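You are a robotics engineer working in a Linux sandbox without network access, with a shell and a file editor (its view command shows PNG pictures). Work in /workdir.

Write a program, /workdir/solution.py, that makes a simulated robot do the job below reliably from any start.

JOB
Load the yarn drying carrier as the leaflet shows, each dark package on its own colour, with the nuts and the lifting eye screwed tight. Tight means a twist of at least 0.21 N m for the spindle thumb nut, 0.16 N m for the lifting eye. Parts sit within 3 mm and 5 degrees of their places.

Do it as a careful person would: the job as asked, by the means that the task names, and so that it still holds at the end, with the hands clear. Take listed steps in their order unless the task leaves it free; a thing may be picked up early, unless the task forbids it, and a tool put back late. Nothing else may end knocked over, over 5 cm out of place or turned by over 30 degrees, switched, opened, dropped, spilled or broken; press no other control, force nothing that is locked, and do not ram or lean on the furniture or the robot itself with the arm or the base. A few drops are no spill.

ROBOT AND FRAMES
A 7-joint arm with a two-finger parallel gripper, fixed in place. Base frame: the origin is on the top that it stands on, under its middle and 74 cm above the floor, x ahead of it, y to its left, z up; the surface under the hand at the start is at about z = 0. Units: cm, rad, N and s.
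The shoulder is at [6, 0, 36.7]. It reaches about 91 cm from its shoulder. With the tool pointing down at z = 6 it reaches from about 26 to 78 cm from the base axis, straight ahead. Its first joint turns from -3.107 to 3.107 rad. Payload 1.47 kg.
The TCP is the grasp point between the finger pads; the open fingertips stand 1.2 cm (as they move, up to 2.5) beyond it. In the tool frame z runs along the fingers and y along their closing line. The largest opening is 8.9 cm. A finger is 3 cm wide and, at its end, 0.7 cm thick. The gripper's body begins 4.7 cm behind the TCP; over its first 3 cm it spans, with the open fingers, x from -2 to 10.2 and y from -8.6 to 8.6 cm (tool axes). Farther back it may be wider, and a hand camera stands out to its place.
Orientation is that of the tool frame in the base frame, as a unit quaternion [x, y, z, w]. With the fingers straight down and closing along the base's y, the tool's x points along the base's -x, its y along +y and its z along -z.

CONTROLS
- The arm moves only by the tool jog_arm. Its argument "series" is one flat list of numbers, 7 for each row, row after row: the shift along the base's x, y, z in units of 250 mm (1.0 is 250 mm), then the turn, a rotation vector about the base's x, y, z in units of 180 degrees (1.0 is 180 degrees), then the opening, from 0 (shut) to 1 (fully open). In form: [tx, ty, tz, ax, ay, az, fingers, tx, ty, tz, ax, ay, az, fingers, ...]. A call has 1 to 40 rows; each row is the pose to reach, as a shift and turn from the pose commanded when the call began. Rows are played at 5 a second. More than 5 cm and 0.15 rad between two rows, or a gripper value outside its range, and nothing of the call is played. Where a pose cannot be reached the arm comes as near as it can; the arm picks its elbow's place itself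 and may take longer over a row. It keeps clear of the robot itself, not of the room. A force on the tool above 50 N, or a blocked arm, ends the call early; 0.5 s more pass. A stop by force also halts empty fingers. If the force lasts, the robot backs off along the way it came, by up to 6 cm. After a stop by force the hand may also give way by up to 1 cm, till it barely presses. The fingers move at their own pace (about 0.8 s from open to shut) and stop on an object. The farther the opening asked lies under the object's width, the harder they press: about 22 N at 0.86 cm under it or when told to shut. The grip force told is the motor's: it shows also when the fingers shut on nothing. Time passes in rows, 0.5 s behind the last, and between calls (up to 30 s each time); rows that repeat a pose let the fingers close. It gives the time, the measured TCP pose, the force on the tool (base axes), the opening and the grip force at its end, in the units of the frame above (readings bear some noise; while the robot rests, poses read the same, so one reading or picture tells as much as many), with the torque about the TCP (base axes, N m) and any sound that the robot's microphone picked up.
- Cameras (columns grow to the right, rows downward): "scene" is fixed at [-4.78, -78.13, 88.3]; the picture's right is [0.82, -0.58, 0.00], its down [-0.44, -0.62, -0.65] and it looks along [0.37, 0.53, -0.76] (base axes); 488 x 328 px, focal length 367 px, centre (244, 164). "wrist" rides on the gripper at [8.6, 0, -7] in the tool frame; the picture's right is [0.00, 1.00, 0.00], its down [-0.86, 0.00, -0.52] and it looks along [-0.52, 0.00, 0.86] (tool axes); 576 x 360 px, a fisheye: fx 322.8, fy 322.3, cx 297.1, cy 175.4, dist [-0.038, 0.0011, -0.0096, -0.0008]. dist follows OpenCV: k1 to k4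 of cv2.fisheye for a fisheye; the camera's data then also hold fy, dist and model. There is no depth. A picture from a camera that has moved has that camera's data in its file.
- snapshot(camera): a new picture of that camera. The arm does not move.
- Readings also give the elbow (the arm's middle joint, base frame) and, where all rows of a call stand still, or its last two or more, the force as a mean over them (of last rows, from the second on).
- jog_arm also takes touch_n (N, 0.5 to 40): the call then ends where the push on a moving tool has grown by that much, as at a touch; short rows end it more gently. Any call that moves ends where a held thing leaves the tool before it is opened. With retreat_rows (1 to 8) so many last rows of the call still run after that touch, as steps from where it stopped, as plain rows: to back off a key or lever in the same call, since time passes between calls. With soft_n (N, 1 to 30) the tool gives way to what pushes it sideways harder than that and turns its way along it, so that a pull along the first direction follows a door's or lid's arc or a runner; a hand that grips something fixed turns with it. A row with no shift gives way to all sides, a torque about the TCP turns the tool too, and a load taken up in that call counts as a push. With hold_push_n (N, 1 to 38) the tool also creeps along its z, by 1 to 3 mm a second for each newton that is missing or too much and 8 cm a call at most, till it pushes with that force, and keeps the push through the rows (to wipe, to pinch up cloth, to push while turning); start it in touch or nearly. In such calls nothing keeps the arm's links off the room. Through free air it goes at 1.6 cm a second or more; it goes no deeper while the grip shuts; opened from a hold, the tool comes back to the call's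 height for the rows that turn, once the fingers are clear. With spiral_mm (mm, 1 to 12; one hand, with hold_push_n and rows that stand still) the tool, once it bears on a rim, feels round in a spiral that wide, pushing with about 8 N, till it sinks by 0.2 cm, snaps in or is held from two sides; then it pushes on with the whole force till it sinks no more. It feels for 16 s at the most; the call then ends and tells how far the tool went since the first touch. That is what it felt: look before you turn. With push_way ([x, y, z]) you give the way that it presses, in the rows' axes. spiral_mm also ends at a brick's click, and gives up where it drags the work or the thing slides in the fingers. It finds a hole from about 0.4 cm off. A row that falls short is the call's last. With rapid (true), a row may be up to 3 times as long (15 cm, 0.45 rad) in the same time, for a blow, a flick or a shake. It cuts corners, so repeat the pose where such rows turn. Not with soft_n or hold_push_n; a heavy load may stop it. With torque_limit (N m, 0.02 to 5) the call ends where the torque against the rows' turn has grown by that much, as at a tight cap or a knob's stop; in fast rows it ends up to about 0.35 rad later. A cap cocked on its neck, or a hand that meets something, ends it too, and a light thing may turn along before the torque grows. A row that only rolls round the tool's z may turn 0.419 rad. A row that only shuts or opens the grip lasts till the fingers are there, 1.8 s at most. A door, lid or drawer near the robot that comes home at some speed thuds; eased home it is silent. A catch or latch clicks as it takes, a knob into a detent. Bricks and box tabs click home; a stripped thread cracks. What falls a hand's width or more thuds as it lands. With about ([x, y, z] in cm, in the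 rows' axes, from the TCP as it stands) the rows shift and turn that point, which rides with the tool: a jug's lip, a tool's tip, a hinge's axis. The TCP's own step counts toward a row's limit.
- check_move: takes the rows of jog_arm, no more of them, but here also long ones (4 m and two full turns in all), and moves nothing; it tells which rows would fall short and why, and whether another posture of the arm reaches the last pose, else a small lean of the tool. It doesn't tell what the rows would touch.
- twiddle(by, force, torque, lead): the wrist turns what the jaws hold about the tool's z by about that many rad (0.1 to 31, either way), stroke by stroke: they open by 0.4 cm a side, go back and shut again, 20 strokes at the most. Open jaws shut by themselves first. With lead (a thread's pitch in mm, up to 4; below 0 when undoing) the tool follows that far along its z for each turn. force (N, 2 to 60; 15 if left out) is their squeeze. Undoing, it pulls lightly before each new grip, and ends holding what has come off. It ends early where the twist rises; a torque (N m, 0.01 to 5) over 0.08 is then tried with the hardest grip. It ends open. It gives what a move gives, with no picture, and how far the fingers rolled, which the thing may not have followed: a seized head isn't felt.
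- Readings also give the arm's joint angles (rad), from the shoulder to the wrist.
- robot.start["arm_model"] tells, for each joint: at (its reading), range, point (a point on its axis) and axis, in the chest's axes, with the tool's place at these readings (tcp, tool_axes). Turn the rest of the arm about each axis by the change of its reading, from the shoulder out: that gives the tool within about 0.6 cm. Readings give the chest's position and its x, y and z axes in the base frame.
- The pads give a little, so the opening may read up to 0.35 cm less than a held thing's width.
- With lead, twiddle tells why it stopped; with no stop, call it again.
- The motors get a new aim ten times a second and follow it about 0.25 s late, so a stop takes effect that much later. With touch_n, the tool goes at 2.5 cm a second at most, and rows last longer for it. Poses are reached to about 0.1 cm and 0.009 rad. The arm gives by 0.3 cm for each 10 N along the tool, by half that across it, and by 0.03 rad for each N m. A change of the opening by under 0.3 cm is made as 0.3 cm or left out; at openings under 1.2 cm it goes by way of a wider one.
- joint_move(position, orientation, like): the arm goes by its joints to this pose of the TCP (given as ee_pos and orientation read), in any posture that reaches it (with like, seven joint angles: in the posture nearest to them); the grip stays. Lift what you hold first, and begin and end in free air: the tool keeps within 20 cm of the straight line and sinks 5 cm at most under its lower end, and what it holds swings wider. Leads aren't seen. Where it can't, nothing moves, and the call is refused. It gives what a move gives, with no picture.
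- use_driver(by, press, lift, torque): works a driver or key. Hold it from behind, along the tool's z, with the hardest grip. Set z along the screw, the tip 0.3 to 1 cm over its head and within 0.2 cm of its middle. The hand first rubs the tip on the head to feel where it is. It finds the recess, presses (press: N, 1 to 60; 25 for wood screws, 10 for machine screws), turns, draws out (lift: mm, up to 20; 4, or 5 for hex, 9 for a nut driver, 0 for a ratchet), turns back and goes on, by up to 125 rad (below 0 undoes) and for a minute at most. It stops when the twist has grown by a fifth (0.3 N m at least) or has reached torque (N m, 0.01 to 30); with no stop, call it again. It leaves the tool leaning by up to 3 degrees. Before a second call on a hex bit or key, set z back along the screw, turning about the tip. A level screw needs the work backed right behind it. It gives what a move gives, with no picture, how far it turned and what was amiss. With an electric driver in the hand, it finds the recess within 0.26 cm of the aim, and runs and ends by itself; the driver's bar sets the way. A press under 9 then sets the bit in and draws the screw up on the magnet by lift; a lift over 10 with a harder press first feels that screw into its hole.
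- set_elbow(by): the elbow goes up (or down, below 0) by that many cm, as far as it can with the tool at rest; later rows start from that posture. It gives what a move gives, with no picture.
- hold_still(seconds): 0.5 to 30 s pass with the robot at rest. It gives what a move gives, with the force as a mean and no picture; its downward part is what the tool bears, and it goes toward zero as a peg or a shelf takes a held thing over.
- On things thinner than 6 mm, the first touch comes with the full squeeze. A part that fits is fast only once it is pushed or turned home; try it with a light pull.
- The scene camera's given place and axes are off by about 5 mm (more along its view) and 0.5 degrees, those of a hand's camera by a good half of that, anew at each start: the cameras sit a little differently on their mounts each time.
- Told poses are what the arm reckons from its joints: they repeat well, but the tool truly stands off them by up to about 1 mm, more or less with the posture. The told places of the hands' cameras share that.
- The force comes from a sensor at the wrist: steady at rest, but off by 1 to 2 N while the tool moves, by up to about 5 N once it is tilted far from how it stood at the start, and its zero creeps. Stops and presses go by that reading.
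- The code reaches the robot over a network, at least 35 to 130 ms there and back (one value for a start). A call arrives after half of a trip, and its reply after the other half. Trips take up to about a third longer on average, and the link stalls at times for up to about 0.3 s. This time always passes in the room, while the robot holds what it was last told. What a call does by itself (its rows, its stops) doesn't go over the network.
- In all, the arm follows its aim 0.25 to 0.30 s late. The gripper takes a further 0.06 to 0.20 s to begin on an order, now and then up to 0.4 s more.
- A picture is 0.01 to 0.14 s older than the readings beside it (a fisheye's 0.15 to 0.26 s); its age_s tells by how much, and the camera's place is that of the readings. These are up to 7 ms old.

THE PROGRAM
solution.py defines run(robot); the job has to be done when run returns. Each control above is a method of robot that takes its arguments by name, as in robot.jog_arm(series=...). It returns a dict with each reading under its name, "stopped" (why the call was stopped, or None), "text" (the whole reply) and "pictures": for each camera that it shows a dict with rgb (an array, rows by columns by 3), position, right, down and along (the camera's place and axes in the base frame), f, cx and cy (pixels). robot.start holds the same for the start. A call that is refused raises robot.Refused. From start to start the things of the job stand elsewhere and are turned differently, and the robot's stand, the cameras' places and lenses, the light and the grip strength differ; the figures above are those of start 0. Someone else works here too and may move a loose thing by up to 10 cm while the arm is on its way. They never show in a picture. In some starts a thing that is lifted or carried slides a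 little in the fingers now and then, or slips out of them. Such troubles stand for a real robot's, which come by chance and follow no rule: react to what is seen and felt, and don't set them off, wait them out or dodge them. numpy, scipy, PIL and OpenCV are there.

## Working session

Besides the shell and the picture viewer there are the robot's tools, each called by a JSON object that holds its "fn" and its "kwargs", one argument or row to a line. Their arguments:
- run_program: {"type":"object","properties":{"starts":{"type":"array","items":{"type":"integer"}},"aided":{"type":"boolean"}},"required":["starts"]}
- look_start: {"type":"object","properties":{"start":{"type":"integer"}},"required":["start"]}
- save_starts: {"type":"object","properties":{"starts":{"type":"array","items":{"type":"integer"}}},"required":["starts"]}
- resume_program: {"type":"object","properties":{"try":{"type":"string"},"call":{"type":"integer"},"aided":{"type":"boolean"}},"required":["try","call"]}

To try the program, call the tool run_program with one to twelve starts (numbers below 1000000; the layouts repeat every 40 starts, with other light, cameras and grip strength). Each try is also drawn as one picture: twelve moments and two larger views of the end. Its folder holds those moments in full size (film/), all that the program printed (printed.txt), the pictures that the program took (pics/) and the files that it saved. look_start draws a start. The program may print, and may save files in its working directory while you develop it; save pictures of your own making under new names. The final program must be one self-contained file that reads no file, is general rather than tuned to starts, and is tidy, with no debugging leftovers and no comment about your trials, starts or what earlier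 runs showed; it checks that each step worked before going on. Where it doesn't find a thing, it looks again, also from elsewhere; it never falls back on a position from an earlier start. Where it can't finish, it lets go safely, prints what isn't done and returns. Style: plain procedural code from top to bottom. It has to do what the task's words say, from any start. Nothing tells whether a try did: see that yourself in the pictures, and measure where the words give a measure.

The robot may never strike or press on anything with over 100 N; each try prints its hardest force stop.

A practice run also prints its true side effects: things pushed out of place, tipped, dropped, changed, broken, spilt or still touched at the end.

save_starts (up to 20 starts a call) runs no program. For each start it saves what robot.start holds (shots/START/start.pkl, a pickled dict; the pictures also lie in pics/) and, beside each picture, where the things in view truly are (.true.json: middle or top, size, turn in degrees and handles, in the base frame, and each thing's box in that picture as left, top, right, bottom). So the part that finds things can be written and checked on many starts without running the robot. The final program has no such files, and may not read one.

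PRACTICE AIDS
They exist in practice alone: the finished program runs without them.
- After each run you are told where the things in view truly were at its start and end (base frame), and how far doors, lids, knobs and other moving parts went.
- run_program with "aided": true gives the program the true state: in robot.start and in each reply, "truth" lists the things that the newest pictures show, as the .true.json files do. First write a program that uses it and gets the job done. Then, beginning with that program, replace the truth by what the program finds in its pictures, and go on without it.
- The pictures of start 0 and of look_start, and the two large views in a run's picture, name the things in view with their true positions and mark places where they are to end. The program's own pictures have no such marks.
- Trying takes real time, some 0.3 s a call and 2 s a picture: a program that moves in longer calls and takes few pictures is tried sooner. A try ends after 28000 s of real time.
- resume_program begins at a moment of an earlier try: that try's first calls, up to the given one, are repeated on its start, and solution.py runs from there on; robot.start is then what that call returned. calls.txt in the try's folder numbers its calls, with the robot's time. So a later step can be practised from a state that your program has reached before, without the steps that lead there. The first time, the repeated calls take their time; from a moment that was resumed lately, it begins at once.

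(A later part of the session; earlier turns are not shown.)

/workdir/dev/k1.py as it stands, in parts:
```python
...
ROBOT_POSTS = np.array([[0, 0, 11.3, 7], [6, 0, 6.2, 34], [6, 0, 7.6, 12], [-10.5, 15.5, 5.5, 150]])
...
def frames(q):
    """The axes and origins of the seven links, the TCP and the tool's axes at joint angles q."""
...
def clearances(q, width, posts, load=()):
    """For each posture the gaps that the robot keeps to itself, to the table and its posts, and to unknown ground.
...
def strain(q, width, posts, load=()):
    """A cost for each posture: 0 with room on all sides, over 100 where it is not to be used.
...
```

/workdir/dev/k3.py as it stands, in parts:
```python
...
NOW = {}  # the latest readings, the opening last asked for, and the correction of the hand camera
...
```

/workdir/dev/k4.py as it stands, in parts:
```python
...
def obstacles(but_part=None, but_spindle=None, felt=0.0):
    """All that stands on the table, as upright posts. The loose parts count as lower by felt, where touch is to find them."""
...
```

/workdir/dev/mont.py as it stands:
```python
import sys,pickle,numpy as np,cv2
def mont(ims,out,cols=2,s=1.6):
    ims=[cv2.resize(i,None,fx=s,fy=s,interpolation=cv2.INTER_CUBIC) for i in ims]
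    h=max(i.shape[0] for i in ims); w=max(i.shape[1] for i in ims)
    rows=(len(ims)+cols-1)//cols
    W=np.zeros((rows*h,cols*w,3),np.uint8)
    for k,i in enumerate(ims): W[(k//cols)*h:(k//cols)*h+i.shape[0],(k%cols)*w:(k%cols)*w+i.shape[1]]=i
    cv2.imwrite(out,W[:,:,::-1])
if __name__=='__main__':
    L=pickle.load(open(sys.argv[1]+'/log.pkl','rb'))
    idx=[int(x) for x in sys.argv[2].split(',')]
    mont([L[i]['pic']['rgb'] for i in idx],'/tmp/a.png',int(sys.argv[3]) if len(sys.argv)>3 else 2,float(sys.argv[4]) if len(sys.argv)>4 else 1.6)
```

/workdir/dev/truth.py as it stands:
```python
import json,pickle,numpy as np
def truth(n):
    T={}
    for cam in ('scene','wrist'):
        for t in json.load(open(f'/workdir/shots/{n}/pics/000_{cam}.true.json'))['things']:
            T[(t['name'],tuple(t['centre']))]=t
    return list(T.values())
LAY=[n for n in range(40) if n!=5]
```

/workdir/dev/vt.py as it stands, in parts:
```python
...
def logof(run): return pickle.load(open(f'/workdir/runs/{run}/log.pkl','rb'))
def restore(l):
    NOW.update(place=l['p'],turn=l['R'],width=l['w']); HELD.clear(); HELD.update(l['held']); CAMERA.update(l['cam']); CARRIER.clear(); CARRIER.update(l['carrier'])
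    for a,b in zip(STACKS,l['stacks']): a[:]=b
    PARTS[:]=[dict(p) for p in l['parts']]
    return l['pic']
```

```bash
cd /workdir; python3 - <<'E'
from PIL import Image
import glob,json
fs=sorted(glob.glob('runs/038_start89/pics/*_wrist.png'))
print(len(fs))
out=Image.new('RGB',(576*3,360*2))
for i,k in enumerate([4,105,107,108,109,118]):
    out.paste(Image.open(fs[k]),((i%3)*576,(i//3)*360))
out.save('/tmp/m.png')
E
sed -n '/^def obstacles/,/^def /p;/^def map_ground/,/^def /p;/^def bare_ground/,/^def /p;/^def free_spots/,/^def /p' dev/k4*.py; sed -n '/^def rod_grips/,/^def /p;/^def reach_down/,/^def /p;/^def ways_down/,/^def hover/p' dev/k5*.py
```

```text
157
def obstacles(but_part=None, but_spindle=None, felt=0.0):
    """All that stands on the table, as upright posts. The loose parts count as lower by felt, where touch is to find them."""
    posts = [[*SHOULDER[:2], 1, 1]] + [[x, y, r, top - felt] for part in PARTS if part is not but_part for x, y, r, top in posts_of(part)]
    if CARRIER:
        posts.append([*CARRIER["place"][:2], 10.5, SEAT_Z])
        for i in set(range(3)) - {but_spindle}:
            posts += [[*spindle(i)[:2], 2.85, stack_top(STACKS[i][:4])], [*spindle(i)[:2], 1.55 if "nut" in STACKS[i] else 0.75, TIPS[i] + 0.4]]
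        if STACKS[3] and but_spindle != 3:
            posts.append([*spindle(3)[:2], 2.1, stack_top(STACKS[3]) + 0.6])
    return np.array(posts)


def stack_balls():
def bare_ground(pics):
    grid = table_grid(0.25)
    seen = [well_seen(pic, grid) for pic in pics]
    return sum(plain(pic, grid) & cells for pic, cells in zip(pics, seen)) > 0.6 * sum(seen) + 0.5


def map_ground(bare):
def map_ground(bare):
    """Note where things may stand that are no part of the job."""
    clear, grid = wide_part(bare, 3.0), table_grid(0.0)[..., :2]
    for spot, radius in [(SHOULDER, 24), (CARRIER["place"], 15)] + [(ball, 9) for part in PARTS for ball in balls_of(part)]:
        clear |= length(grid - spot[:2]) < radius
    unknown = wide_part(~clear, 3.5)
    ROOM[:] = depth_in(~unknown) - depth_in(unknown)


def free_spots(bare):
def free_spots(bare):
    """Bare places within easy reach, clear of the carrier but not far from it, the best first."""
    grid, room, spots = table_grid(0.25), depth_in(bare), []
    apart, out = length(grid - CARRIER["place"]), length((grid - SHOULDER)[..., :2])
    merit = 20 + np.minimum(room, 5.5) + 0.1 * np.minimum(ROOM, 18) - 0.08 * abs(out - 46) - 0.12 * apart
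    merit *= (room > 3.7) * (apart > 22) * (out > 28) * (out < 66)
    while len(spots) < 6 and merit.max() > 0:
        spots.append(grid.reshape(-1, 3)[merit.argmax()])
        merit[length(grid - spots[-1]) < 9] = 0
    return spots


def missing():
def rod_grips(eye):
    """Grips on the lying eye's rod, slanted toward the ring, so that the hand is still above it once the eye is upright.

    Those with the camera on the ring's side come first."""
    axis, heights, slants = eye["turn"][:, 2], [9.8, 8.5, 11, 7.2, 12.2, 6, 13.2], [0.35, 0.2, 0.5, 0, 0.65, 0.8]
    rank, side, order = (g.ravel() for g in np.meshgrid(range(len(heights)), [1, -1], range(len(slants))))
    slant, points = np.take(slants, order), eye["place"] + np.take(heights, rank)[:, None] * axis
    turns = rz(heading(axis)) @ ry(np.arccos(axis[2])) @ pointing_down((side + 1) * np.pi / 2, side * (slant - np.pi / 2))
    bite = (0.65 - 0.5 * np.sin(slant)) / np.cos(slant)
    places = points - np.einsum("nij,nj->ni", turns, np.stack([-side * np.minimum(2 * slant, 1), 0 * side, finger_reach(1.1) - bite], -1))
    hand = (places - eye["place"])[:, None] + HAND_BALLS[:, :3] @ turns.transpose(0, 2, 1)
    too_low = (hand @ axis - HAND_BALLS[:, 3]).min(1) < 1.5
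    costs = 0.3 * (rank + order) + 2 * (turns[:, :, 0] @ axis < 0) + 12 * clutter(eye["pics"][0], points, turns, 1.1)
    return places, turns, costs + 100 * too_low


def waist_grips(part):
def reach_down(robot, goal, turn, width, slack):
    """Come down on a grip, the last bit by touch; tells whether the fingers got down to within slack of it.

    A fingertip that lands on a low rim is drawn in past it."""
    if not (jog(robot, [(goal + 5.0 * UP, turn)], stride=2.5) and settle(robot, goal + 3.0 * UP, turn)):
        return False
    if lower_to(robot, goal[2], 5):
        return True
    if NOW["place"][2] > goal[2] + 1.2:
        return False
    jog(robot, [(NOW["place"] + 0.3 * UP, turn)])
    set_fingers(robot, width + 0.5)
    return lower_to(robot, goal[2], 5, 0.2) or (NOW["place"][2] < goal[2] + slack and jog(robot, [(NOW["place"] + 0.1 * UP, turn)]))


def shut_on(robot, part):
def ways_down(spots, tilt, opening):
    """Ways to set the held part on one of the spots at a tilt, the best first.

    The hand needs room to draw back, and the tall eye room to topple along the fingers without leaving the table."""
    is_eye, posts = HELD["kind"] == "eye", obstacles()
    turn, hand = HELD["turn"].T @ ry(-tilt), np.concatenate([HAND_BALLS + [0, 0, 0, 1.4], finger_balls(HELD["width"])])
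    height = max(grip_width(HELD) / 2 * abs(np.sin(tilt)), (hand[:, 3] - (hand[:, :3] - HELD["place"]) @ turn[2]).max() * (not is_eye))
    turns, feet = np.tile(rz(YAWS) @ turn, (len(spots), 1, 1)), np.repeat(spots, len(YAWS), 0)
    costs = np.repeat([0.4 * rank + 20 * (spot is HELD["origin"]) for rank, spot in enumerate(spots)], len(YAWS))
    if is_eye:
        fall = 12 * unit(turns[:, :, 2] * [1, 1, 0])
        costs += sum(0.3 * np.maximum(wanted - room_at(feet + way * fall), 0) for way, wanted in ((1, 7), (0, 15), (-1, 5)))
    ways = approaches(NOW["q"], feet + height * UP - turns @ HELD["place"], turns, costs, opening, posts, load_balls(),
                      height=travel_height(HELD))
    if not ways:
        return ways
    q, places, turns = (np.array([way[key] for way in ways]) for key in ("q", "place", "turn"))
    out = [places - back * turns[:, :, 2] + up * UP for back, up in ((3.5, 0), (7, 0), (7, 4), (7, 8), (7, 12))]
    return [ways[i] for i in np.argsort([way["cost"] for way in ways] + sweep(q, out, [turns] * len(out), opening, posts)[1])]


def put_down(robot):
    """Set the held part on a free spot, as upright as the hand can turn it, and draw back; tells whether it was let go there.

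    The tall eye is left to come to rest between the barely open fingers first."""
    is_eye, spots = HELD["kind"] == "eye", SPOTS + [HELD["origin"]]
    opening, lean = HELD["width"] + CLEAR + 1.5 * is_eye, np.arctan2(HELD["turn"][0, 2], -HELD["turn"][2, 2])
    tilt, second_looks = 0.0 if is_eye else lean - np.clip(lean, *LOW_LEANS), 3 * is_eye
    while spots and still_holding():
        way = go_to_gate(robot, ways_down(spots, tilt, opening), obstacles())
        if way is None:
            return False
        pic = masked(snap(robot), placed(load_balls(), NOW["place"], NOW["turn"]))
        if second_looks and rod_has_turned(from_tool(pic)):
            second_looks -= 1
            continue
        spot = spots.pop(way["index"] // len(YAWS))
        area = np.array([around(spot, radius) for radius in (0.7, 1.4, 2.1, 2.8)])
        if (in_sight(pic, area) & ~plain(pic, area)).mean() > 0.15:
            continue
        if jog(robot, [(way["over"], way["turn"]), (way["place"] + 2.0 * UP, way["turn"])], stride=2.5):
            touched = not lower_to(robot, way["place"][2] - 1.2, 3, 0.2)
            if still_holding() and (not is_eye or (touched and length((NOW["place"] - way["place"])[:2]) < 0.6)):
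                place, axes = held_pose()
                if abs(tilt) < 0.5:
                    place, axes = np.array([*place[:2], 0.5 * (share(pic, area[-1], "tray") > 0.4)]), np.eye(3)
                PARTS.append(dict(kind=HELD["kind"], name=HELD["name"], place=place, turn=axes, pics=[]))
                SPOTS[:] = [other for other in SPOTS if other is not spot]
                HELD.clear()
                if is_eye:
                    set_fingers(robot, NOW["width"] + 0.5)
                    note(robot.hold_still(seconds=2.0))
                set_fingers(robot, opening)
                jog(robot, [(NOW["place"] - 7 * NOW["turn"][:, 2], NOW["turn"])], stride=2.0)
                jog(robot, [(np.array([*NOW["place"][:2], 34.0]), NOW["turn"])])
                return True
        jog(robot, [(way[key], way["turn"]) for key in ("over", "gate")])
    return False


# ---------------------------------------------------------------- loading

def measure_eye(pics):
    """See how the eye hangs in the fingers now: its ring first, then its foot, which shows best over several pictures."""
    ring, _, quality = fit(pics[-1:], RING_EDGES, middle(HELD), HELD["turn"], [0, 0.1, 0.3, 0, 0, 0], (12, 8, 5, 3, 2))
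    ahead, aside = (g.ravel() for g in np.meshgrid(np.arange(-0.3, 0.3, 0.004), np.arange(-0.04, 0.04, 0.004)))
    turns = Rotation.from_rotvec(np.stack([aside, ahead, 0 * ahead], -1)).as_matrix() @ HELD["turn"]
    score = np.mean([edge_share(pic, ROD_EDGES, ring, turns) for pic in pics[-3:]], 0) - 0.4 * np.minimum(np.hypot(ahead, aside), 0.1)
    HELD.update(place=ring - RING_Z * turns[score.argmax(), :, 2], turn=turns[score.argmax()])
    return quality > 0.3


def measure_held(pic):
    """See how a round part sits in the fingers now; tells whether it was made out and sits square enough to be loaded."""
    kind, axis, windows = HELD["kind"], HELD["turn"][:, 2], (8, 5, 3, 1.5)
    angle, pivot = np.arctan2(axis[0], axis[2]), SHAPES[kind]["height"] - (1.5 if kind == "package" else 0.6)
    grip, edges = HELD["place"] + pivot * axis, shifted(SHAPES[kind]["edges"], -pivot * UP)
    count, give = {"package": (5, [0.3, 0.3, 0.3, 0.1, 0.1, 0]), "nut": (1, [0.03, 0.2, 0.3, 0, 0, 0])}.get(kind, (3, [0.03, 0.2, 0.3, 0, 0.1, 0]))
    kept = max((fit([pic], edges, grip + [off, 0, 0], ry(angle), [0.3, 0.2, 0, 0, 0, 0], windows) for off in (0, 0.4, -0.4)),
               key=lambda f: f[2] - 0.2 * abs(f[0][0] - grip[0]))
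    moved = max((fit([pic], edges, grip + [0, 0, slid], sway @ ry(angle), give, windows)
                 for slid in (0, 0.5, 1, -0.5)[:max(count, 3)] for sway in SWAYS[:count]), key=lambda f: f[2])
    trusted = kind != "package" and abs(kept[0][0] - grip[0]) < 0.3
    place, turn, quality = moved if moved[2] > kept[2] + (0.1 if trusted else -0.1) else kept
    if quality > 0.35:
        HELD.update(place=place - pivot * turn[:, 2], turn=turn)
    if kind == "nut":
        seen = fit_tumbled([pic], kind, kind, place, axis, 0.3, 0.7)
        if seen["likeness"] > 0.42 and seen["turn"][:, 2] @ axis < 0.88:
            HELD.update(place=seen["place"], turn=level(seen["turn"][:, 2] * [1, 0, 1]))
            return False
    return quality > 0.35 and abs(turn[1, 2]) < 0.1


def aim(pic, index):
    """Fit the carrier to a picture, turned or moved far only if that fits much better, then the top of one spindle.

    Gives that spindle's place, or None."""
    pic = masked(masked(pic, stack_balls()), placed(load_balls(), NOW["place"], NOW["turn"]) if HELD else ())
    fits = [fit_carrier([pic], CARRIER["place"], CARRIER["turn"], swing, wide) for wide in ((), (16, 9)) for swing in (0, 0.1)]
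    place, turn, quality = fits[np.argmax([f[2] - doubt for f, doubt in zip(fits, (0, 0.1, 0.1, 0.2))])]
    if quality < 0.4:
        return None
    CARRIER.update(place=place, turn=turn)
    return place if index == 3 else fit([pic], spindle_edges(index), spindle(index), np.eye(3), [0.1, 0.1, 0, 0, 0, 0], (3, 2, 1.5))[0]


def roomy_first(ways, rolling, senses):
    """The ways in a new order, which favours those at whose end the hand can roll that far, in these senses together."""
    if not ways:
        return ways
    room = sum(roll_room(np.array([way["q"] for way in ways]), sense, 0.16, 0.3) for sense in senses)
    return [ways[i] for i in np.argsort([way["cost"] for way in ways] + 15 * np.maximum(rolling - room, 0))]


def hover(robot, index, foot, offset=0.0):
```

View /tmp/m.png

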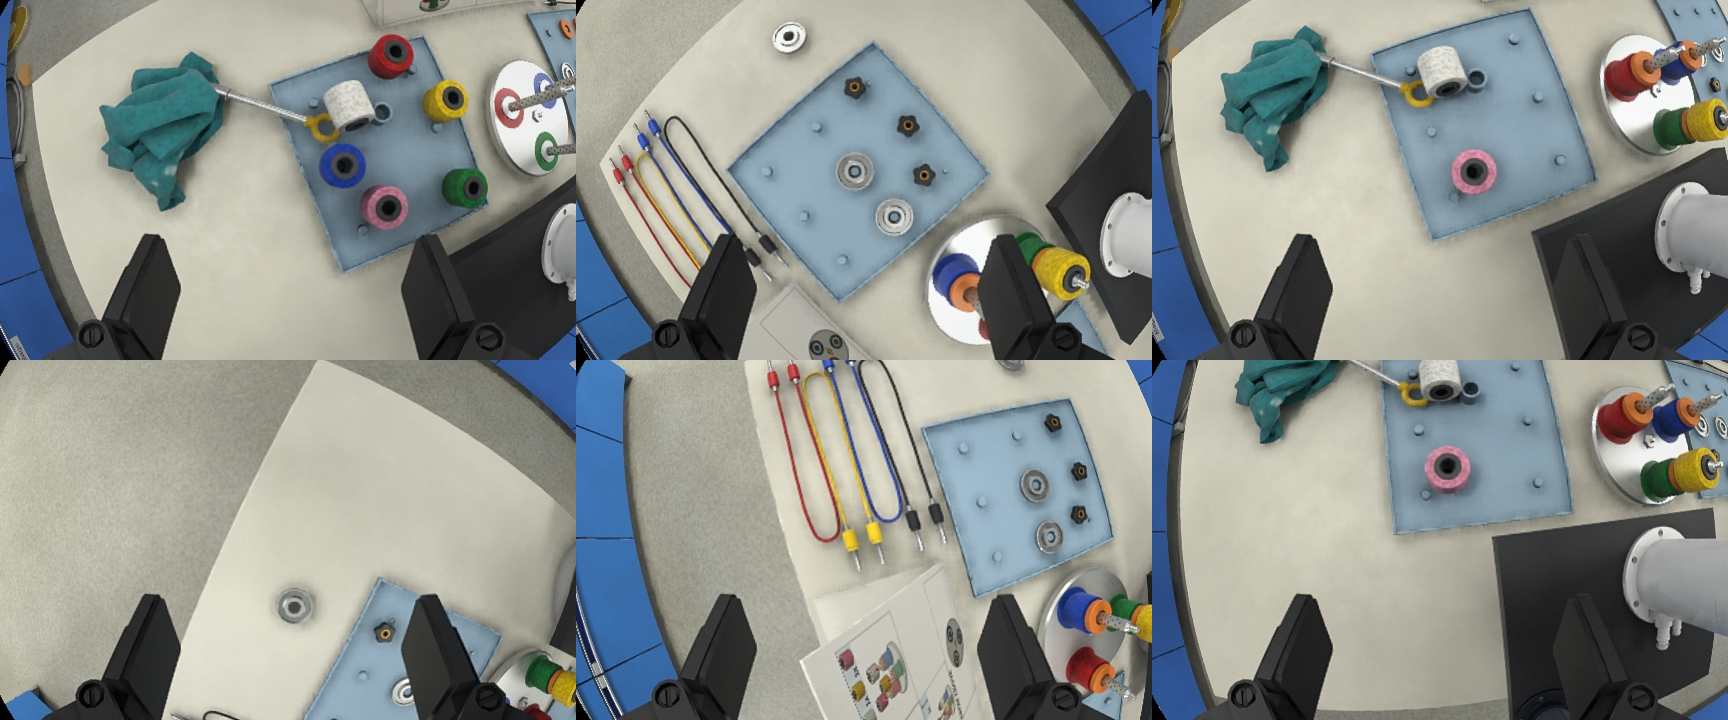

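```bash
cd /workdir; ls runs/038_start89/pics/*_wrist.png | xargs -n1 basename | cut -d_ -f1 | sort -n | tr '\n' ' '; python3 - <<'E'
from PIL import Image
import glob,os
fs=sorted(glob.glob('runs/038_start89/pics/*_wrist.png'),key=lambda f:int(os.path.basename(f).split('_')[0]))
out=Image.new('RGB',(576*3,360*3))
for i,k in enumerate([105,107,108,109,110,111,118,119,124]):
    out.paste(Image.open(fs[k]),((i%3)*576,(i//3)*360))
out.save('/tmp/m.png')
E
```

```text
000 004 008 011 015 019 022 026 029 033 037 041 045 050 054 057 061 065 068 072 075 079 083 087 090 094 098 105 121 128 135 148 156 162 174 182 188 206 212 220 232 238 244 257 264 270 287 293 301 304 307 310 313 316 320 323 327 330 333 336 341 344 347 350 353 356 359 362 366 370 373 376 379 383 387 391 397 412 426 438 450 458 465 478 485 492 509 516 524 537 543 549 562 568 575 593 714 721 736 839 846 858 963 967 971 974 977 982 997 1013 1029 1040 1043 1046 1049 1055 1058 1061 1064 1067 1070 1073 1076 1081 1084 1087 1090 1093 1096 1101 1114 1125 1128 1133 1136 1141 1157 1160 1163 1179 1182 1185 1188 1191 1194 1197 1200 1204 1207 1210 1213 1216 1219 1222 1225 1228 1311 
```

View /tmp/m.png

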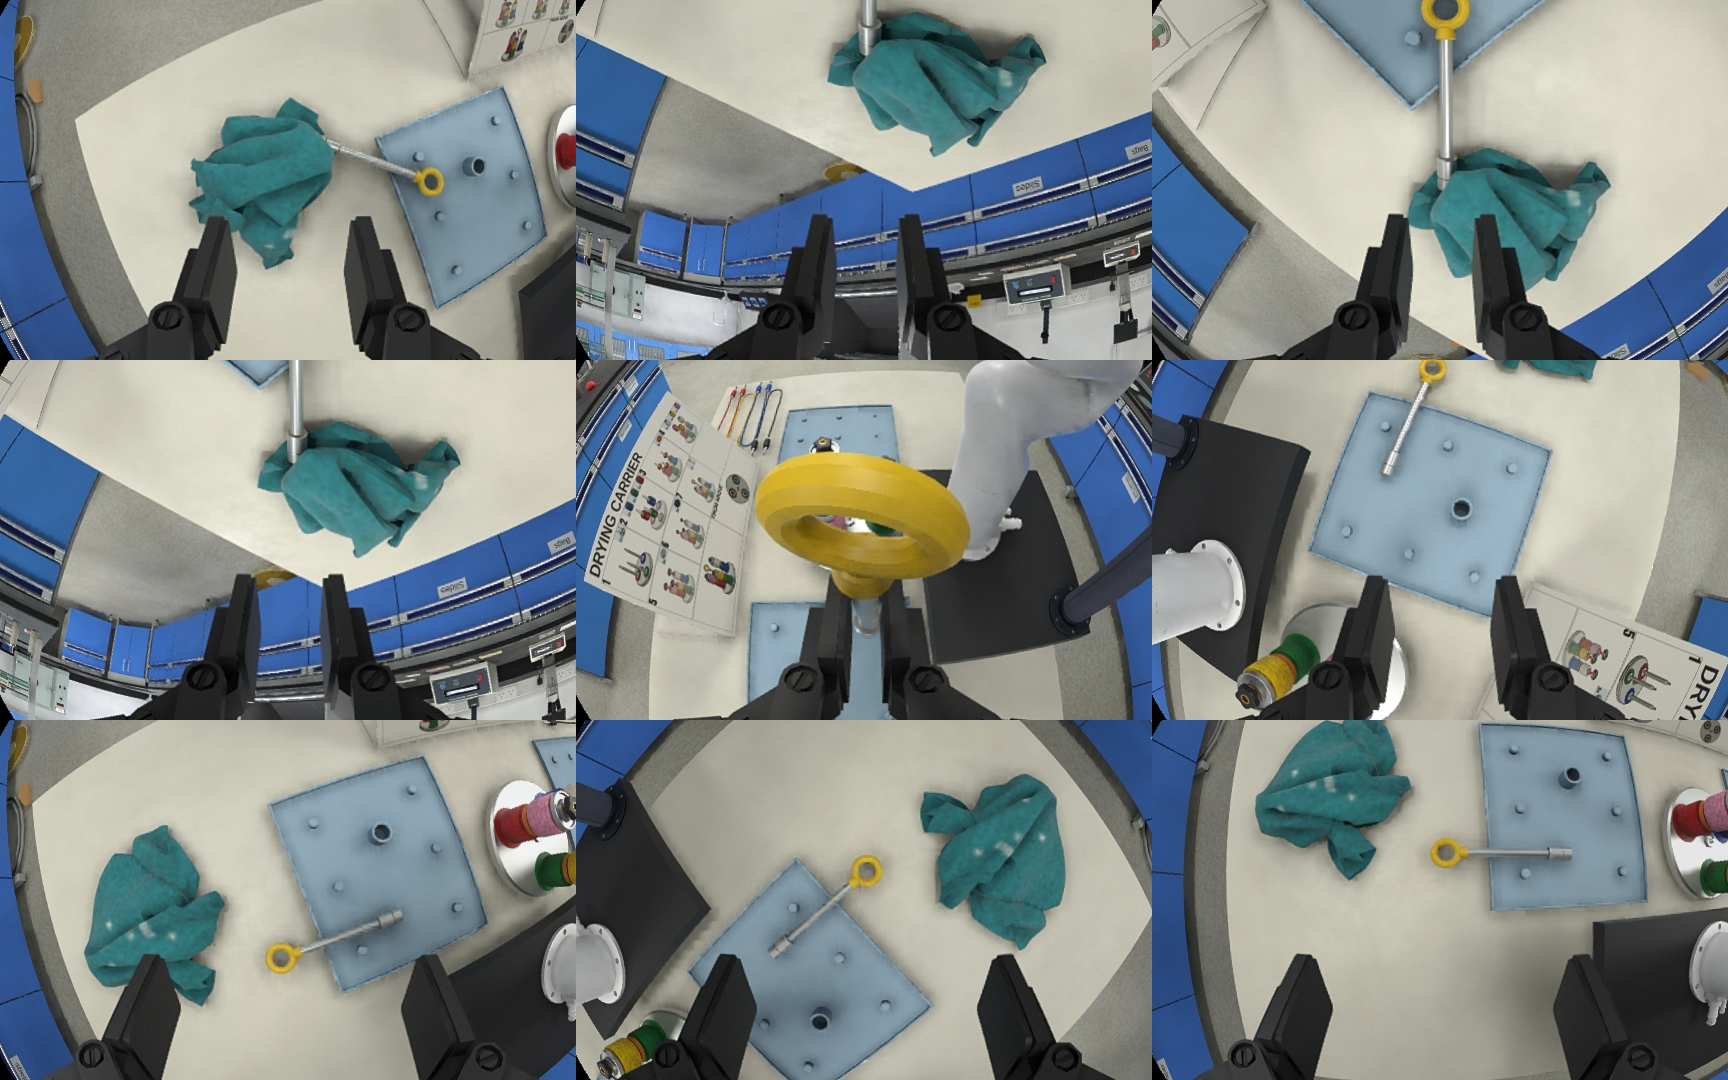

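```bash
cd /workdir; tail -22 runs/038_start119/calls.txt | cut -c1-260; cat dev/k3*.py | sed -n '/^def rise/,$p'; grep -n "^def " dev/k1*.py; sed -n '/^def plain/,/^def /p;/^def clutter/,/^def /p;/^def recheck/,/^def /p;/^def pictures_from/,/^def /p;/^def inspect_eye/,/^def /p' dev/k*.py; cat dev/vt.py
```

```text
1166 1963.6 s snapshot
1167 1969.1 s jog_arm
1168 1972.7 s jog_arm
1169 1973.8 s jog_arm
1170 1975.3 s jog_arm
1171 1977.9 s hold_still
1172 1979.1 s jog_arm
1173 1980.5 s jog_arm
1174 1982.4 s jog_arm
1175 1984.0 s joint_move
1176 1985.1 s hold_still
1177 1985.2 s snapshot
1178 1986.7 s joint_move
1179 1987.7 s hold_still
1180 1987.8 s snapshot
1181 1995.7 s joint_move
1182 1999.3 s joint_move
1183 2001.2 s joint_move
1184 2033.3 s jog_arm
1185 2034.8 s jog_arm
1186 2065.8 s jog_arm
1187 2066.7 s jog_arm
28:def rz(a):
33:def ry(a):
38:def wrap(a):
42:def length(v):
46:def unit(v):
50:def heading(vector):
54:def placed(balls, place, turn):
58:def pointing_down(yaw, tilt=0.0):
63:def finger_reach(width):
68:def frames(q):
82:def postures(places, turns, step=0.2):
110:def joint_room(q):
114:def flipped(q):
119:def follow(q, places, turns):
131:def finger_balls(width):
139:def gap_to(side, over):
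144:def post_gaps(centres, radii, posts):
150:def ball_gaps(centres, radii, one, other):
154:def room_at(points):
159:def clearances(q, width, posts, load=()):
182:def strain(q, width, posts, load=()):
192:def sweep(q, places, turns, width, posts, load=()):
203:def roll_room(q, way, margin, gap):
216:def gate(places, height):
223:def approaches(now, places, turns, costs, width, posts, load=(), rise=8.0, back=0.0, inmost=0.0, height=34.0):
def plain(pic, points):
    """Which of a table of points show bare table or tray."""
    colours = sample(pic, project(pic, points))
    return (busy(pic, points) < 0.3) & (coloured(colours, "tray") | coloured(colours, "table"))


def depth_in(cells):
def pictures_from(robot, views):
    return [snap(robot) for target, side in views if view(robot, target, side, obstacles())]


def survey(robot):
def inspect_eye(robot, eye):
    """Look at the eye from four sides and place it anew; tells whether it is still about."""
    centre = middle(eye) if standing(eye) else eye["place"] + 7 * eye["turn"][:, 2]
    offsets = around(np.zeros(3), 9 if standing(eye) else 13, 4) @ rz(heading(eye["turn"][:, 2])).T
    pics = pictures_from(robot, [(centre + offset, side) for offset, side in zip(offsets, (1, 1, -1, -1))])
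    seen = eye_in(pics, yellow_yarn())
    if seen:
        eye.update(seen)
        SPOTS[:] = (free_spots(bare_ground(pics))[:3] + SPOTS)[:6]
    return seen is not None


# ---------------------------------------------------------------- taking and putting down

HELD = {}  # the part in the fingers, with its place and axes in the tool frame
LEANS = np.array([0, 0.2, -0.2, 0.4, -0.4, 0.6, -0.6, 0.8, -0.8])
LOW_LEANS = (-0.65, 0.95)  # how far the hand can lean when it is down on the table
CLEAR = 1.3  # how much wider than a part the fingers open
SWAYS = Rotation.from_rotvec([[0, 0, 0], [0, 0.25, 0], [0, -0.25, 0], [0.15, 0, 0], [-0.15, 0, 0]]).as_matrix()  # first guesses for fits
LOWEST = 14.0  # the TCP's least height over a spindle, whose tip would meet the palm


def load_balls():
def clutter(pic, points, turns, width):
    """For each grip, how much lies where the fingertips would come down beside a low part."""
    prints = np.array([[x, side * (width / 2 + y), 0] for x in np.linspace(-1.7, 1.7, 12) for y in np.linspace(0.45, 1.6, 6) for side in (1, -1)])
    return busy(pic, points[:, None] + prints @ rz(heading(turns[:, :, 1]) + np.pi / 2).transpose(0, 2, 1)).mean(1)


def rod_grips(eye):
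def recheck(pic, part):
    """Fit a part anew to a fresh picture; tells whether it is still there."""
    shape, pic = SHAPES[part["kind"]], masked(pic, stack_balls())
    if part["kind"] == "eye":
        ring = middle(part) + 1.61 * RING @ part["turn"].T
        return in_sight(pic, ring).mean() < 0.6 or share(pic, ring, "yellow") > 0.5
    if in_sight(pic, around(middle(part), shape["radius"])).mean() < 0.8:
        return True
    if not standing(part):
        axis = part["turn"][:, 2]
        seen = fit_tumbled([pic] + part["pics"][:2], part["kind"], part["name"], part["place"] + WAIST[part["kind"]] * axis, axis, 0.25, 0.1)
        part.update(place=middle(seen) - shape["middle"] * axis)
        return likeness([pic], part["kind"], part["name"], part["place"] + WAIST[part["kind"]] * axis[None], part["turn"][None], 0.8)[0] > 0.25
    edges, windows = shifted(shape["edges"], -shape["middle"] * UP), (6, 3, 2, 1.2)
    count, lifted = {"nut": (0, 0), "package": (5, 0.3)}.get(part["kind"], (1, 0.03))
    fits = [fit([pic], edges, middle(part), part["turn"], [0.5, 0.5, 0.03, 0, 0, 0], windows)]
    fits += [fit([pic], edges, middle(part), sway, [0.5, 0.5, lifted, 0.15, 0.15, 0], windows) for sway in SWAYS[:count]]
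    centre, turn, quality = max(fits, key=lambda f: f[2] + 0.12 * (f is fits[0]))
    if quality < 0.42 or recognise(pic, part["kind"], centre + shape["middle"] * turn[:, 2]) != part["name"]:
        return part["kind"] == "nut" and fit_tumbled([pic], "nut", "nut", middle(part), UP, 0.15, 0.02)["likeness"] > 0.4
    part.update(place=centre - shape["middle"] * turn[:, 2], turn=level(turn[:, 2]))
    return True


def reach_down(robot, goal, turn, width, slack):
import sys,pickle,time; sys.path.insert(0,'/workdir/dev')
for f in ('k0','k1','k2','k2b','k3','k4','k5','k6'): exec(open(f'/workdir/dev/{f}.py').read())
from truth import *
from mont import mont
np.set_printoptions(precision=2,suppress=True,linewidth=200)
def load(run):
    L=pickle.load(open(f'/workdir/runs/{run}/log.pkl','rb')); out=[]
    for l in L:
        if l.get('cam','wrist')!='wrist': out.append(None); continue
        R=l['R'] if 'R' in l else Rotation.from_quat(l['q']).as_matrix()
        b=finger_balls(l.get('w',7)); 
        out.append(dict(l['pic'],place=l['p'],turn=R,truth=l.get('truth'),hiders=np.column_stack([l['p']+b[:,:3]@R.T,b[:,3]+0.2])))
    return out
def white(pics):
    px=np.concatenate([p['rgb'][::4,::4].reshape(-1,3) for p in pics if p]).astype(float)
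    s=np.ptp(px,axis=1)/px.max(1).clip(1); b=px.mean(1)
    CAMERA['white']=np.median(px[(s<.25)&(b>np.percentile(b,55))],0)
KIND=lambda t:'package' if 'yarn' in t['name'] else 'spacer' if 'spacer' in t['name'] else 'plate' if 'plate' in t['name'] else 'nut' if 'nut' in t['name'] else 'eye' if 'eye' in t['name'] else 'carrier'
def tparts(T):
    out=[]
    for t in T:
        k=KIND(t)
        if k=='carrier':
            for nm,a in zip(DARK,np.radians(t.get('yaw',0)+np.array([-90,30,150]))): out.append(dict(kind='seat',name=nm,place=np.array([t['centre'][0]+6.5*np.cos(a),t['centre'][1]+6.5*np.sin(a),2.7]),tilt=0))
        elif k!='eye': out.append(dict(kind=k,name=t['name'].split()[0] if k=='package' else k,place=np.array([*t['centre'][:2],t['foot_top_z'][0]]),tilt=t.get('tilt',0)))
    return out
def overlay(pic,model,place,turn,half=None,K=4):
    P,_,f=edge_points(pic,model,place,turn); uv=project(pic,P); ok=f&in_sight(pic,P)
    c=uv.mean(0); half=half or int(abs(uv-c).max()*1.25)+4; K=200/half
    M=np.array([[K,0,200-K*c[0]],[0,K,200-K*c[1]]]); im=cv2.warpAffine(pic['rgb'],M,(400,400),flags=cv2.INTER_CUBIC)
    for p in uv[ok]: cv2.circle(im,tuple(int(round(x*4)) for x in (p-c)*K+200),5,(255,0,255),-1,cv2.LINE_AA,2)
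    return im
import os
def prepared(run):
    pics=load(run); white(pics); f=f'/workdir/runs/{run}/cal.pkl'
    if not os.path.exists(f):
        CAMERA['mount']=np.zeros(6)
        F=[s for p in pics for k in SHAPES if k!='eye' for s in sightings(p,k,2.7 if k=='seat' else .4)]
        G=grouped(F); calibrate(G)
        for s in F: s['pic']=[i for i,p in enumerate(pics) if p is s['pic']][0]
        pickle.dump((CAMERA['mount'],G),open(f,'wb'))
    CAMERA['mount'],G=pickle.load(open(f,'rb'))
    for g in G:
        for s in g: s['pic']=pics[s['pic']]
    return pics,G
SURV=[f'014_start{n}' for n in [1,2,3,4,6,7,8,9,10,11,14,23]]
def logof(run): return pickle.load(open(f'/workdir/runs/{run}/log.pkl','rb'))
def restore(l):
    NOW.update(place=l['p'],turn=l['R'],width=l['w']); HELD.clear(); HELD.update(l['held']); CAMERA.update(l['cam']); CARRIER.clear(); CARRIER.update(l['carrier'])
    for a,b in zip(STACKS,l['stacks']): a[:]=b
    PARTS[:]=[dict(p) for p in l['parts']]
    return l['pic']
```

```bash
cd /workdir; cat dev/k3*.py; sed -n '154,260p' dev/k1*.py; cat dev/dbg.py | head -80
```

```text
# ---------------------------------------------------------------- moving

NOW = {}  # the latest readings, the opening last asked for, and the correction of the hand camera


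def note(reply):
    NOW.update(place=np.array(reply["ee_pos"]), turn=Rotation.from_quat(reply["orientation"]).as_matrix(),
               q=np.array(reply["joint angles"]), width=reply["width"], force=np.array(reply["wrist_force"]))
    return reply


def rows_through(stops, width, stride):
    """Rows that lead from the present pose through the stops, each a place and the tool's axes, as far as one call goes."""
    rows, place, turn = [], NOW["place"], NOW["turn"]
    for next_place, next_turn in stops:
        swing = Rotation.from_matrix(next_turn @ turn.T).as_rotvec()
        count = int(max(length(next_place - place) / stride, length(swing) / 0.13)) + 1
        for s in np.arange(1, count + 1) / count:
            turned = Rotation.from_rotvec(s * swing) * Rotation.from_matrix(turn @ NOW["turn"].T)
            rows += [*(place + s * (next_place - place) - NOW["place"]) / 25, *turned.as_rotvec() / np.pi, width / 8.9]
        place, turn = next_place, next_turn
    return [float(x) for x in rows[:7 * 40]]


def in_reach(robot, stops):
    return "fall short" not in robot.check_move(series=rows_through(stops, NOW["opening"], 4.0))["text"]


def jog(robot, stops, width=None, stride=4.0, **options):
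    """Move through the stops; tells whether the last one was reached without a stop."""
    NOW["opening"] = NOW["opening"] if width is None else min(width, 8.9)
    reply = note(robot.jog_arm(series=rows_through(stops, NOW["opening"], stride), **options))
    return not reply["stopped"] and length(NOW["place"] - stops[-1][0]) < 0.5


def set_fingers(robot, width):
    NOW["opening"] = min(width, 8.9)
    note(robot.jog_arm(series=[0.0] * 6 + [float(NOW["opening"] / 8.9)]))


def line_costs(starts, goals, posts, load):
    """The length of straight joint-space lines plus their worst cost; a tool that sinks or swings wide is ruled out too."""
    s = np.linspace(0, 1, 17)[1:-1, None, None]
    q = starts + s * (goals - starts)
    a, b, tcp = frames(starts)[2], frames(goals)[2], frames(q)[2]
    astray = (tcp[..., 2] < np.minimum(a[:, 2], b[:, 2]) - 4) | (length(tcp - a - s * (b - a)) > 19)
    worst = (strain(q.reshape(-1, 7), NOW["width"], posts, load).reshape(astray.shape) + 100 * astray).max(0)
    return worst + abs(goals - starts).max(1)


def detour(start, goal, posts, load, seed):
    """One or two postures in between, with the arm more upright, and then the goal; none if no such way is found."""
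    chance = np.random.default_rng(seed)
    vias = start + chance.random((300, 1)) * (goal - start)
    vias += chance.random((300, 1)) * ([0, 0, 0, 1.9, 0, 1.25, 0] - vias) * [0, 1, 0, 1, 1, 1, 0] + 0.35 * chance.normal(size=(300, 7))
    vias = vias[(strain(vias, NOW["width"], posts, load) < 1) & (frames(vias)[2][:, 2] > frames(np.array([start, goal]))[2][:, 2].min())]
    if not len(vias):
        return []
    out, home = line_costs(start[None], vias, posts, load), line_costs(vias, goal[None], posts, load)
    if (out + home).min() < 100:
        return [vias[np.argmin(out + home)], goal]
    first, second = (chance.choice(np.flatnonzero(cost < cost.min() + 50), 400) for cost in (out, home))
    cost = out[first] + line_costs(vias[first], vias[second], posts, load) + home[second]
    return [vias[first[cost.argmin()]], vias[second[cost.argmin()]], goal] if cost.min() < 100 else []


def swing_to(robot, q, splits=2):
    """Go to a posture by the joints; a move that is refused is tried in halves."""
    _, _, place, turn = frames(q)
    try:
        reply = note(robot.joint_move(position=place.tolist(), like=q.tolist(),
                                      orientation=Rotation.from_matrix(turn).as_quat().tolist()))
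    except robot.Refused:
        return splits > 0 and swing_to(robot, (NOW["q"] + q) / 2, splits - 1) and swing_to(robot, q, splits - 1)
    return not reply["stopped"] and length(NOW["place"] - place) < 1.0


def carry_to(robot, q, posts, load):
    """Go to a posture; a load is taken along the tool's way at an even pace where jogging can follow that way."""
    _, _, places, turns = frames(np.linspace(NOW["q"], q, int(abs(q - NOW["q"]).max() / 0.1) + 2)[1:])
    if len(load) and sweep(NOW["q"][None], places[:, None], turns[:, None], NOW["width"], posts, load)[1][0] < 100:
        stops = list(zip(places, turns))
        if all(jog(robot, stops[i:i + 8], stride=4.5) for i in range(0, len(stops), 8)) and abs(NOW["q"] - q).max() < 0.15:
            return True
    return swing_to(robot, q)


def travel(robot, goal, posts, load=()):
    """Go by the joints to a posture at travelling height, straight or by a detour."""
    if line_costs(NOW["q"][None], goal[None], posts, load)[0] < 100 and carry_to(robot, goal, posts, load):
        return True
    for seed in range(3):
        stops = detour(NOW["q"], goal, posts, load, seed)
        if stops and all(carry_to(robot, q, posts, load) for q in stops):
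            return True
    return False


def snap(robot):
    """A picture from the hand at rest, with the balls that hide things in it."""
    note(robot.hold_still(seconds=0.5))
    pic = robot.snapshot(camera="wrist")["pictures"]["wrist"]
    pic = dict(pic, **{key: np.array(pic[key], float) for key in ("position", "right", "down", "along")})
    return dict(pic, hiders=placed(finger_balls(NOW["width"]) + [0, 0, 0, 0.2], NOW["place"], NOW["turn"]))


def view(robot, target, side, posts):
    """Bring the hand camera high over a spot of the table, looking straight down; side picks the way round."""
    out = np.subtract(target[:2], SHOULDER[:2])
    yaws = np.arctan2(out[1], out[0]) + side * np.array([1.2, 1.5, 0.9, 2.0, 0.4])
    turns = pointing_down(yaws, 0.545)
    spots = [*(SHOULDER[:2] + unit(out) * np.clip(length(out), 30, 62)), 45] - rz(yaws) @ [6, 0, 0]
    q, index = postures(spots - turns @ [8.6, 0, -7], turns, 0.1)
    if not len(q):
        return False
    cost = strain(q, NOW["width"], posts) + 0.5 * index + 0.2 * abs(q - NOW["q"]).max(1) + 0.5 * abs(q[:, 2]) + 4 * flipped(q)
    return any(travel(robot, q[i], posts) for i in np.argsort(cost)[:12:4] if cost[i] < 100)
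def room_at(points):
    cells = np.searchsorted(TICKS[:-1], points[..., :2])
    return ROOM[cells[..., 1], cells[..., 0]]


def clearances(q, width, posts, load=()):
    """For each posture the gaps that the robot keeps to itself, to the table and its posts, and to unknown ground.

    The last gap is that of the arm alone to the posts."""
    axes, origins, tcp, tool = frames(q)
    link = ARM_BALLS[:, 0].astype(int)
    hand = np.concatenate([HAND_BALLS, finger_balls(width), np.reshape(load, (-1, 4))])
    centres = np.concatenate([origins[:, link] + np.einsum("nkij,kj->nki", axes[:, link], ARM_BALLS[:, 1:4]),
                              tcp[:, None] + hand[:, :3] @ tool.transpose(0, 2, 1)], 1)
    radii = np.concatenate([ARM_BALLS[:, 4], hand[:, 3]])
    link = np.concatenate([link, np.full(len(HAND_BALLS), 6), np.full(len(hand) - len(HAND_BALLS), 7)])
    moving, arm = link >= 2, (link >= 2) & (link < 6)
    beside = length(np.maximum(np.maximum(STAND_LOW - centres, centres - STAND_HIGH), 0)) - radii
    own = np.min([beside.min(1), post_gaps(centres[:, moving], radii[moving], ROBOT_POSTS),
                  post_gaps(centres[:, link == 1], radii[link == 1], ROBOT_POSTS[-1:]),
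                  ball_gaps(centres, radii, link >= 4, link <= 1),
                  ball_gaps(centres, radii, link >= 6, (link == 2) | (link == 3))], 0)
    floor = (centres[..., 2] - radii)[:, link < 7].min(1) - 1.3
    unknown = (gap_to(room_at(centres), centres[..., 2] - TALL) - radii).min(1)
    room = np.minimum(floor, post_gaps(centres[:, link >= 6], radii[link >= 6], posts))
    return own, room, unknown, post_gaps(centres[:, arm], radii[arm], posts)


def strain(q, width, posts, load=()):
    """A cost for each posture: 0 with room on all sides, over 100 where it is not to be used.

    The arm needs more room than the hand, as the robot picks the elbow's place itself."""
    own, room, unknown, arm = clearances(q, width, posts, load)
    joints = joint_room(q)
    cost = np.maximum(2.5 - own, 0) + 1.5 * np.maximum(2.0 - room, 0) + 2 * np.maximum(4.5 - arm, 0) + np.clip(2.0 - unknown, 0, 15)
    return cost + 6 * np.maximum(0.3 - joints, 0) + 100 * ((own < 0.4) | (room < 0.15) | (arm < 1.0) | (joints < 0.06))


def sweep(q, places, turns, width, posts, load=()):
    """Jog each posture through rows of poses; gives the last postures and the worst cost on the way."""
    worst = np.zeros(len(q))
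    for place, turn in zip(places, turns):
        moved = follow(q, place, turn)
        jerk = abs(moved - q).max(1)
        worst = np.maximum(worst, strain(moved, width, posts, load) + 100 * (jerk > 0.6) + 5 * np.maximum(jerk - 0.3, 0))
        q = moved
    return q, worst


def roll_room(q, way, margin, gap):
    """How far the hand can roll on the spot from each posture, with margins to the joints' ends and to the robot itself.

    way is 1 for clockwise from above and -1 for the other way round."""
    _, _, places, turns = frames(q)
    room, free = 0.0, True
    for angle in np.arange(1, 15) * 0.3:
        q = follow(q, places, rz(-way * angle) @ turns)
        free = free & (joint_room(q) > margin) & (clearances(q, 4.4, ROBOT_POSTS)[0] > gap)
        room = room + 0.3 * free
    return room


def gate(places, height):
    """Where the way to a place leaves the travelling height: above it, but within easy reach."""
    out = places[..., :2] - SHOULDER[:2]
    spot = SHOULDER[:2] + unit(out) * np.clip(length(out), 25, 58)[..., None]
    return np.concatenate([spot, np.full(spot.shape[:-1] + (1,), float(height))], -1)


def approaches(now, places, turns, costs, width, posts, load=(), rise=8.0, back=0.0, inmost=0.0, height=34.0):
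    """Ways to one of the tool poses from a gate, the best first. Each passes a pose over it, from where the hand looks.

    That pose lies higher by rise, back from the camera's side by back, and no nearer to the shoulder than inmost."""
    q, index = postures(places, turns)
    q, index = q[costs[index] < 100], index[costs[index] < 100]
    if not len(q):
        return []
    habit = costs[index] + 0.25 * abs(q - now).max(1) + 0.25 * abs(q[:, 2]) + 0.25 * abs(q[:, 4]) + 2 * (abs(q[:, 4]) > 1.3)
    likely = np.argsort(habit)[:6000]
    q, index, habit = q[likely], index[likely], habit[likely]
    final = strain(q, width, posts)
    order = np.argsort(habit + final)
    order = order[final[order] < 100]
    order = np.concatenate([order[:60], order[60::max(1, len(order) // 120)]])
    if not len(order):
        return []
    q, index, habit, final = q[order], index[order], habit[order], final[order]
    out = (places[index] - SHOULDER) * [1, 1, 0]
    over = places[index] + rise * UP - back * unit(turns[index, :, 0] * [1, 1, 0]) + unit(out) * np.maximum(inmost - length(out), 0)[:, None]
    top = gate(over, max(height, over[:, 2].max()))
    corners = [places[index], places[index] + 3 * UP, over, top]
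    way = [a + s * (b - a) for a, b in zip(corners, corners[1:]) for s in np.linspace(0, 1, int(length(b - a).max() / 3.2) + 2)[1:]]
    high, worst = sweep(q, way, [turns[index]] * len(way), width, posts, load)
    cost = habit + (final + worst) / 2 + 4 * flipped(high)
    return [dict(place=places[index[i]], turn=turns[index[i]], over=over[i], gate=top[i], q=q[i], high=high[i],
                 cost=cost[i], index=index[i]) for i in np.argsort(cost) if worst[i] < 100]


import pickle,time,sys
np.set_printoptions(precision=2,suppress=True,linewidth=250)
LOG=[]; _F=open('trace.txt','w'); _D=[0]; _T=[0.0]
def _s(x,n=150):
    if isinstance(x,dict): return '{%s %s}'%(x.get('name',''),_s(x.get('place','')))
    if isinstance(x,tuple): return '('+', '.join(_s(y) for y in x)+')'
    if isinstance(x,np.ndarray) and x.shape==(3,3): return 'z'+str(x[:,2])
    if isinstance(x,(float,np.floating)): return '%.2f'%x
    if isinstance(x,list) and x and isinstance(x[0],dict): return '[%d]'%len(x)
    return str(x)[:n].replace('\n','')
def P(*a): print(' '*_D[0],*a,file=_F,flush=True)
def _trace(name):
    f=globals()[name]
    def g(*a,**k):
        args=' '.join(_s(x,30) for x in a if isinstance(x,(int,str,float,dict)))
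        big=name in _BIG
        if big: P('>',name,args,'t=%.0f'%_T[0]); _D[0]+=1
        try: r=f(*a,**k)
        finally:
            if big: _D[0]-=1
        P('<',name,'' if big else args,'=',_s(r)); return r
    globals()[name]=g
_BIG=[n for n in 'do_step survey take slip_on screw_on tighten run_down hover seated put_down inspect_eye free_hand come_over seen_from_above'.split() if n in globals()]
for n in _BIG+[n for n in 'rod_has_turned recheck measure_held measure_eye aim find_carrier reach_down shut_on eye_in shows_on feel_in thread_takes'.split() if n in globals()]: _trace(n)
_snap=snap
def snap(robot):
    p=_snap(robot); p['i']=len(LOG)
    LOG.append(dict(pic=p,p=NOW['place'],R=NOW['turn'],w=NOW['width'],held={k:v for k,v in HELD.items() if k!='pics'},stacks=[list(s) for s in STACKS],carrier=dict(CARRIER),cam=dict(CAMERA),parts=[dict(x,pics=[q['i'] for q in x['pics']]) for x in PARTS],spots=list(SPOTS),t=_T[0],truth=_TR[0]))
    P('snap',len(LOG)-1,NOW['place']); return p
_fit=fit; _LASTFIT=[None]
def fit(*a,**k):
    r=_fit(*a,**k); _LASTFIT[0]=r
    import sys
    who=sys._getframe(1).f_code.co_name
    if who in ('recheck','shows_on','fit_carrier_','measure_eye'): P('  fit',who,_s(r))
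    return r
_mh=measure_held
def measure_held(pic):
    b=(HELD['place'].copy(),HELD['turn'][:,2].copy()); r=_mh(pic); P('  held',b[0],b[1],'->',HELD['place'],HELD['turn'][:,2]); return r
_me=measure_eye
def measure_eye(pics):
    b=(HELD['place'].copy(),HELD['turn'][:,2].copy()); r=_me(pics); P('  held',b[0],b[1],'->',HELD['place'],HELD['turn'][:,2]); return r
_sv=survey
def survey(robot):
    r=_sv(robot); P('  found',CARRIER.get('place'),'missing',missing(),'spots',[s[:2].round() for s in SPOTS],[(p['name'],p['place'].round(1)) for p in PARTS]); return r
_lt=list_tumbled
def list_tumbled(kind,name):
    n=len(PARTS); _lt(kind,name); P('tumbled',name,[(middle(p),p['turn'][:,2],round(p['likeness'],2)) for p in PARTS[n:]])
_gg=go_to_gate
def go_to_gate(robot,ways,posts):
    w=_gg(robot,ways,posts)
    P('way',len(ways),'None' if w is None else 'rank %d cost %.1f z%s x%s q%s'%([i for i,x in enumerate(ways) if x is w][0],w['cost'],w['turn'][:,2],w['turn'][:,0],w['q'])); return w
_TR=[None]
class _R:
    def __init__(s,r): s.r=r; s.start=r.start; s.Refused=r.Refused; s.n=0
    def __getattr__(s,name):
        def call(**k):
            try: r=getattr(s.r,name)(**k)
            except s.r.Refused as e: P('REFUSED',name,NOW['q'],np.array(k.get('like',0)),str(e)[:60]); raise
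            s.n+=1
            _T[0]=r.get('t',_T[0])
            if r.get('truth'): _TR[0]=r['truth']
            o={a:b for a,b in k.items() if a not in('series','position','orientation','like','seconds','camera')}
            if name=='check_move':
                if 'fall short' in r['text'] and sys._getframe(1).f_code.co_name!="free_roll": P('#%d'%s.n,name,r['text'][:200])
            elif name not in('snapshot','hold_still') and (o or r.get('stopped') or r.get('heard') or _VERB[0]):
                ex={a:b for a,b in r.items() if a in('heard','fingers rolled','strokes','the tool went since the first touch')}
                P('#%d'%s.n,name,','.join('%s=%s'%(a[:6],b) for a,b in o.items() if a!='push_way'),'p',np.array(r['ee_pos']),'w',r['width'],'F',r['wrist_force'],'T',r['wrist_torque'],'q7 %.1f'%r['joint angles'][6],'STOP '+str(r['stopped'])[11:(110 if 'spiral_mm' in k else 60)] if r.get('stopped') else '',_s(str(ex),120) if ex else '', r['text'][r['text'].find('the twist'):][:70] if name=='twiddle' else '')
            return r
        return call
_VERB=[False]
_run=run
def run(robot):
    try: _run(_R(robot))
    finally:
        pickle.dump(LOG,open('log.pkl','wb')); print('stacks',[len(s) for s in STACKS],'t %.0f cpu %.0f'%(_T[0],time.process_time()))
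_fr=free_roll
def free_roll(robot,way):
```

```bash
cd /workdir; sed -n '/^def rise/,/^def /p;/^def go_to_gate/,/^def /p;/^def free_hand/,/^def /p' dev/k*.py; cd dev; cat > /tmp/t.py <<'E'
exec(open('/workdir/dev/vt.py').read())
L=logof('038_start119'); restore(L[-1])
posts=obstacles()
Q=np.array([[1.71,-0.75,-0.26,1.76,-0.42,1.09,-1.94],[-0.01,-0.95,-0.33,1.4,1.2,1.65,-1.73],[0.45,-1.17,0.11,1.31,0.5,1.45,-0.86],[0.87,-1.38,0.52,1.2,-0.16,1.27,-0.01]])
print(np.array(clearances(Q,NOW['width'],posts)), strain(Q,NOW['width'],posts), frames(Q)[2], frames(Q)[3][:,:,2])
print(ROBOT_POSTS)
E
python3 /tmp/t.py
```

```text
def rise(robot):
    """Go straight up out of the things on the table, and on to the nearest gate."""
    height = max(travel_height(HELD), NOW["place"][2])
    clear = np.array([*NOW["place"][:2], min(NOW["place"][2] + height - 26, height)])
    return jog(robot, [(clear, NOW["turn"]), (gate(clear, height), NOW["turn"])])


def go_to_gate(robot, ways, posts):
def go_to_gate(robot, ways, posts):
    """Travel to the gate of the first of the ways that the arm can follow to its end."""
    for way in ways[:1] + ways[4:40:8]:
        if travel(robot, way["high"], posts, load_balls()) and in_reach(robot, [(way[key], way["turn"]) for key in ("over", "place")]):
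            return way
        if HELD and not still_holding():
            break
    return None


def settle(robot, place, turn):
def free_hand(robot):
    """Get the hand empty and up out of the way; tells whether it is empty."""
    if not still_holding():
        HELD.clear()
    rise(robot)
    if HELD and not put_down(robot) and still_holding():
        return False
    HELD.clear()
    set_fingers(robot, 8.9)
    return True


def do_step(robot, index, kind, name):
[[ 7.99  3.01 -4.17  3.96]
 [28.9  28.9  28.9  28.9 ]
 [92.73 92.73 92.73 92.73]
 [41.01 41.03 42.05 40.57]] [  0.     0.   106.67   0.  ] [[ 22.98  32.97  79.37]
 [  6.92   7.72  97.54]
 [ -7.18  12.45  94.06]
 [-28.64  -2.81  92.28]] [[ 0.32  0.8  -0.51]
 [ 0.48  0.88  0.02]
 [ 0.55  0.83 -0.05]
 [ 0.43  0.78  0.45]]
[[  0.    0.   11.3   7. ]
 [  6.    0.    6.2  34. ]
 [  6.    0.    7.6  12. ]
 [-10.5  15.5   5.5 150. ]]
```

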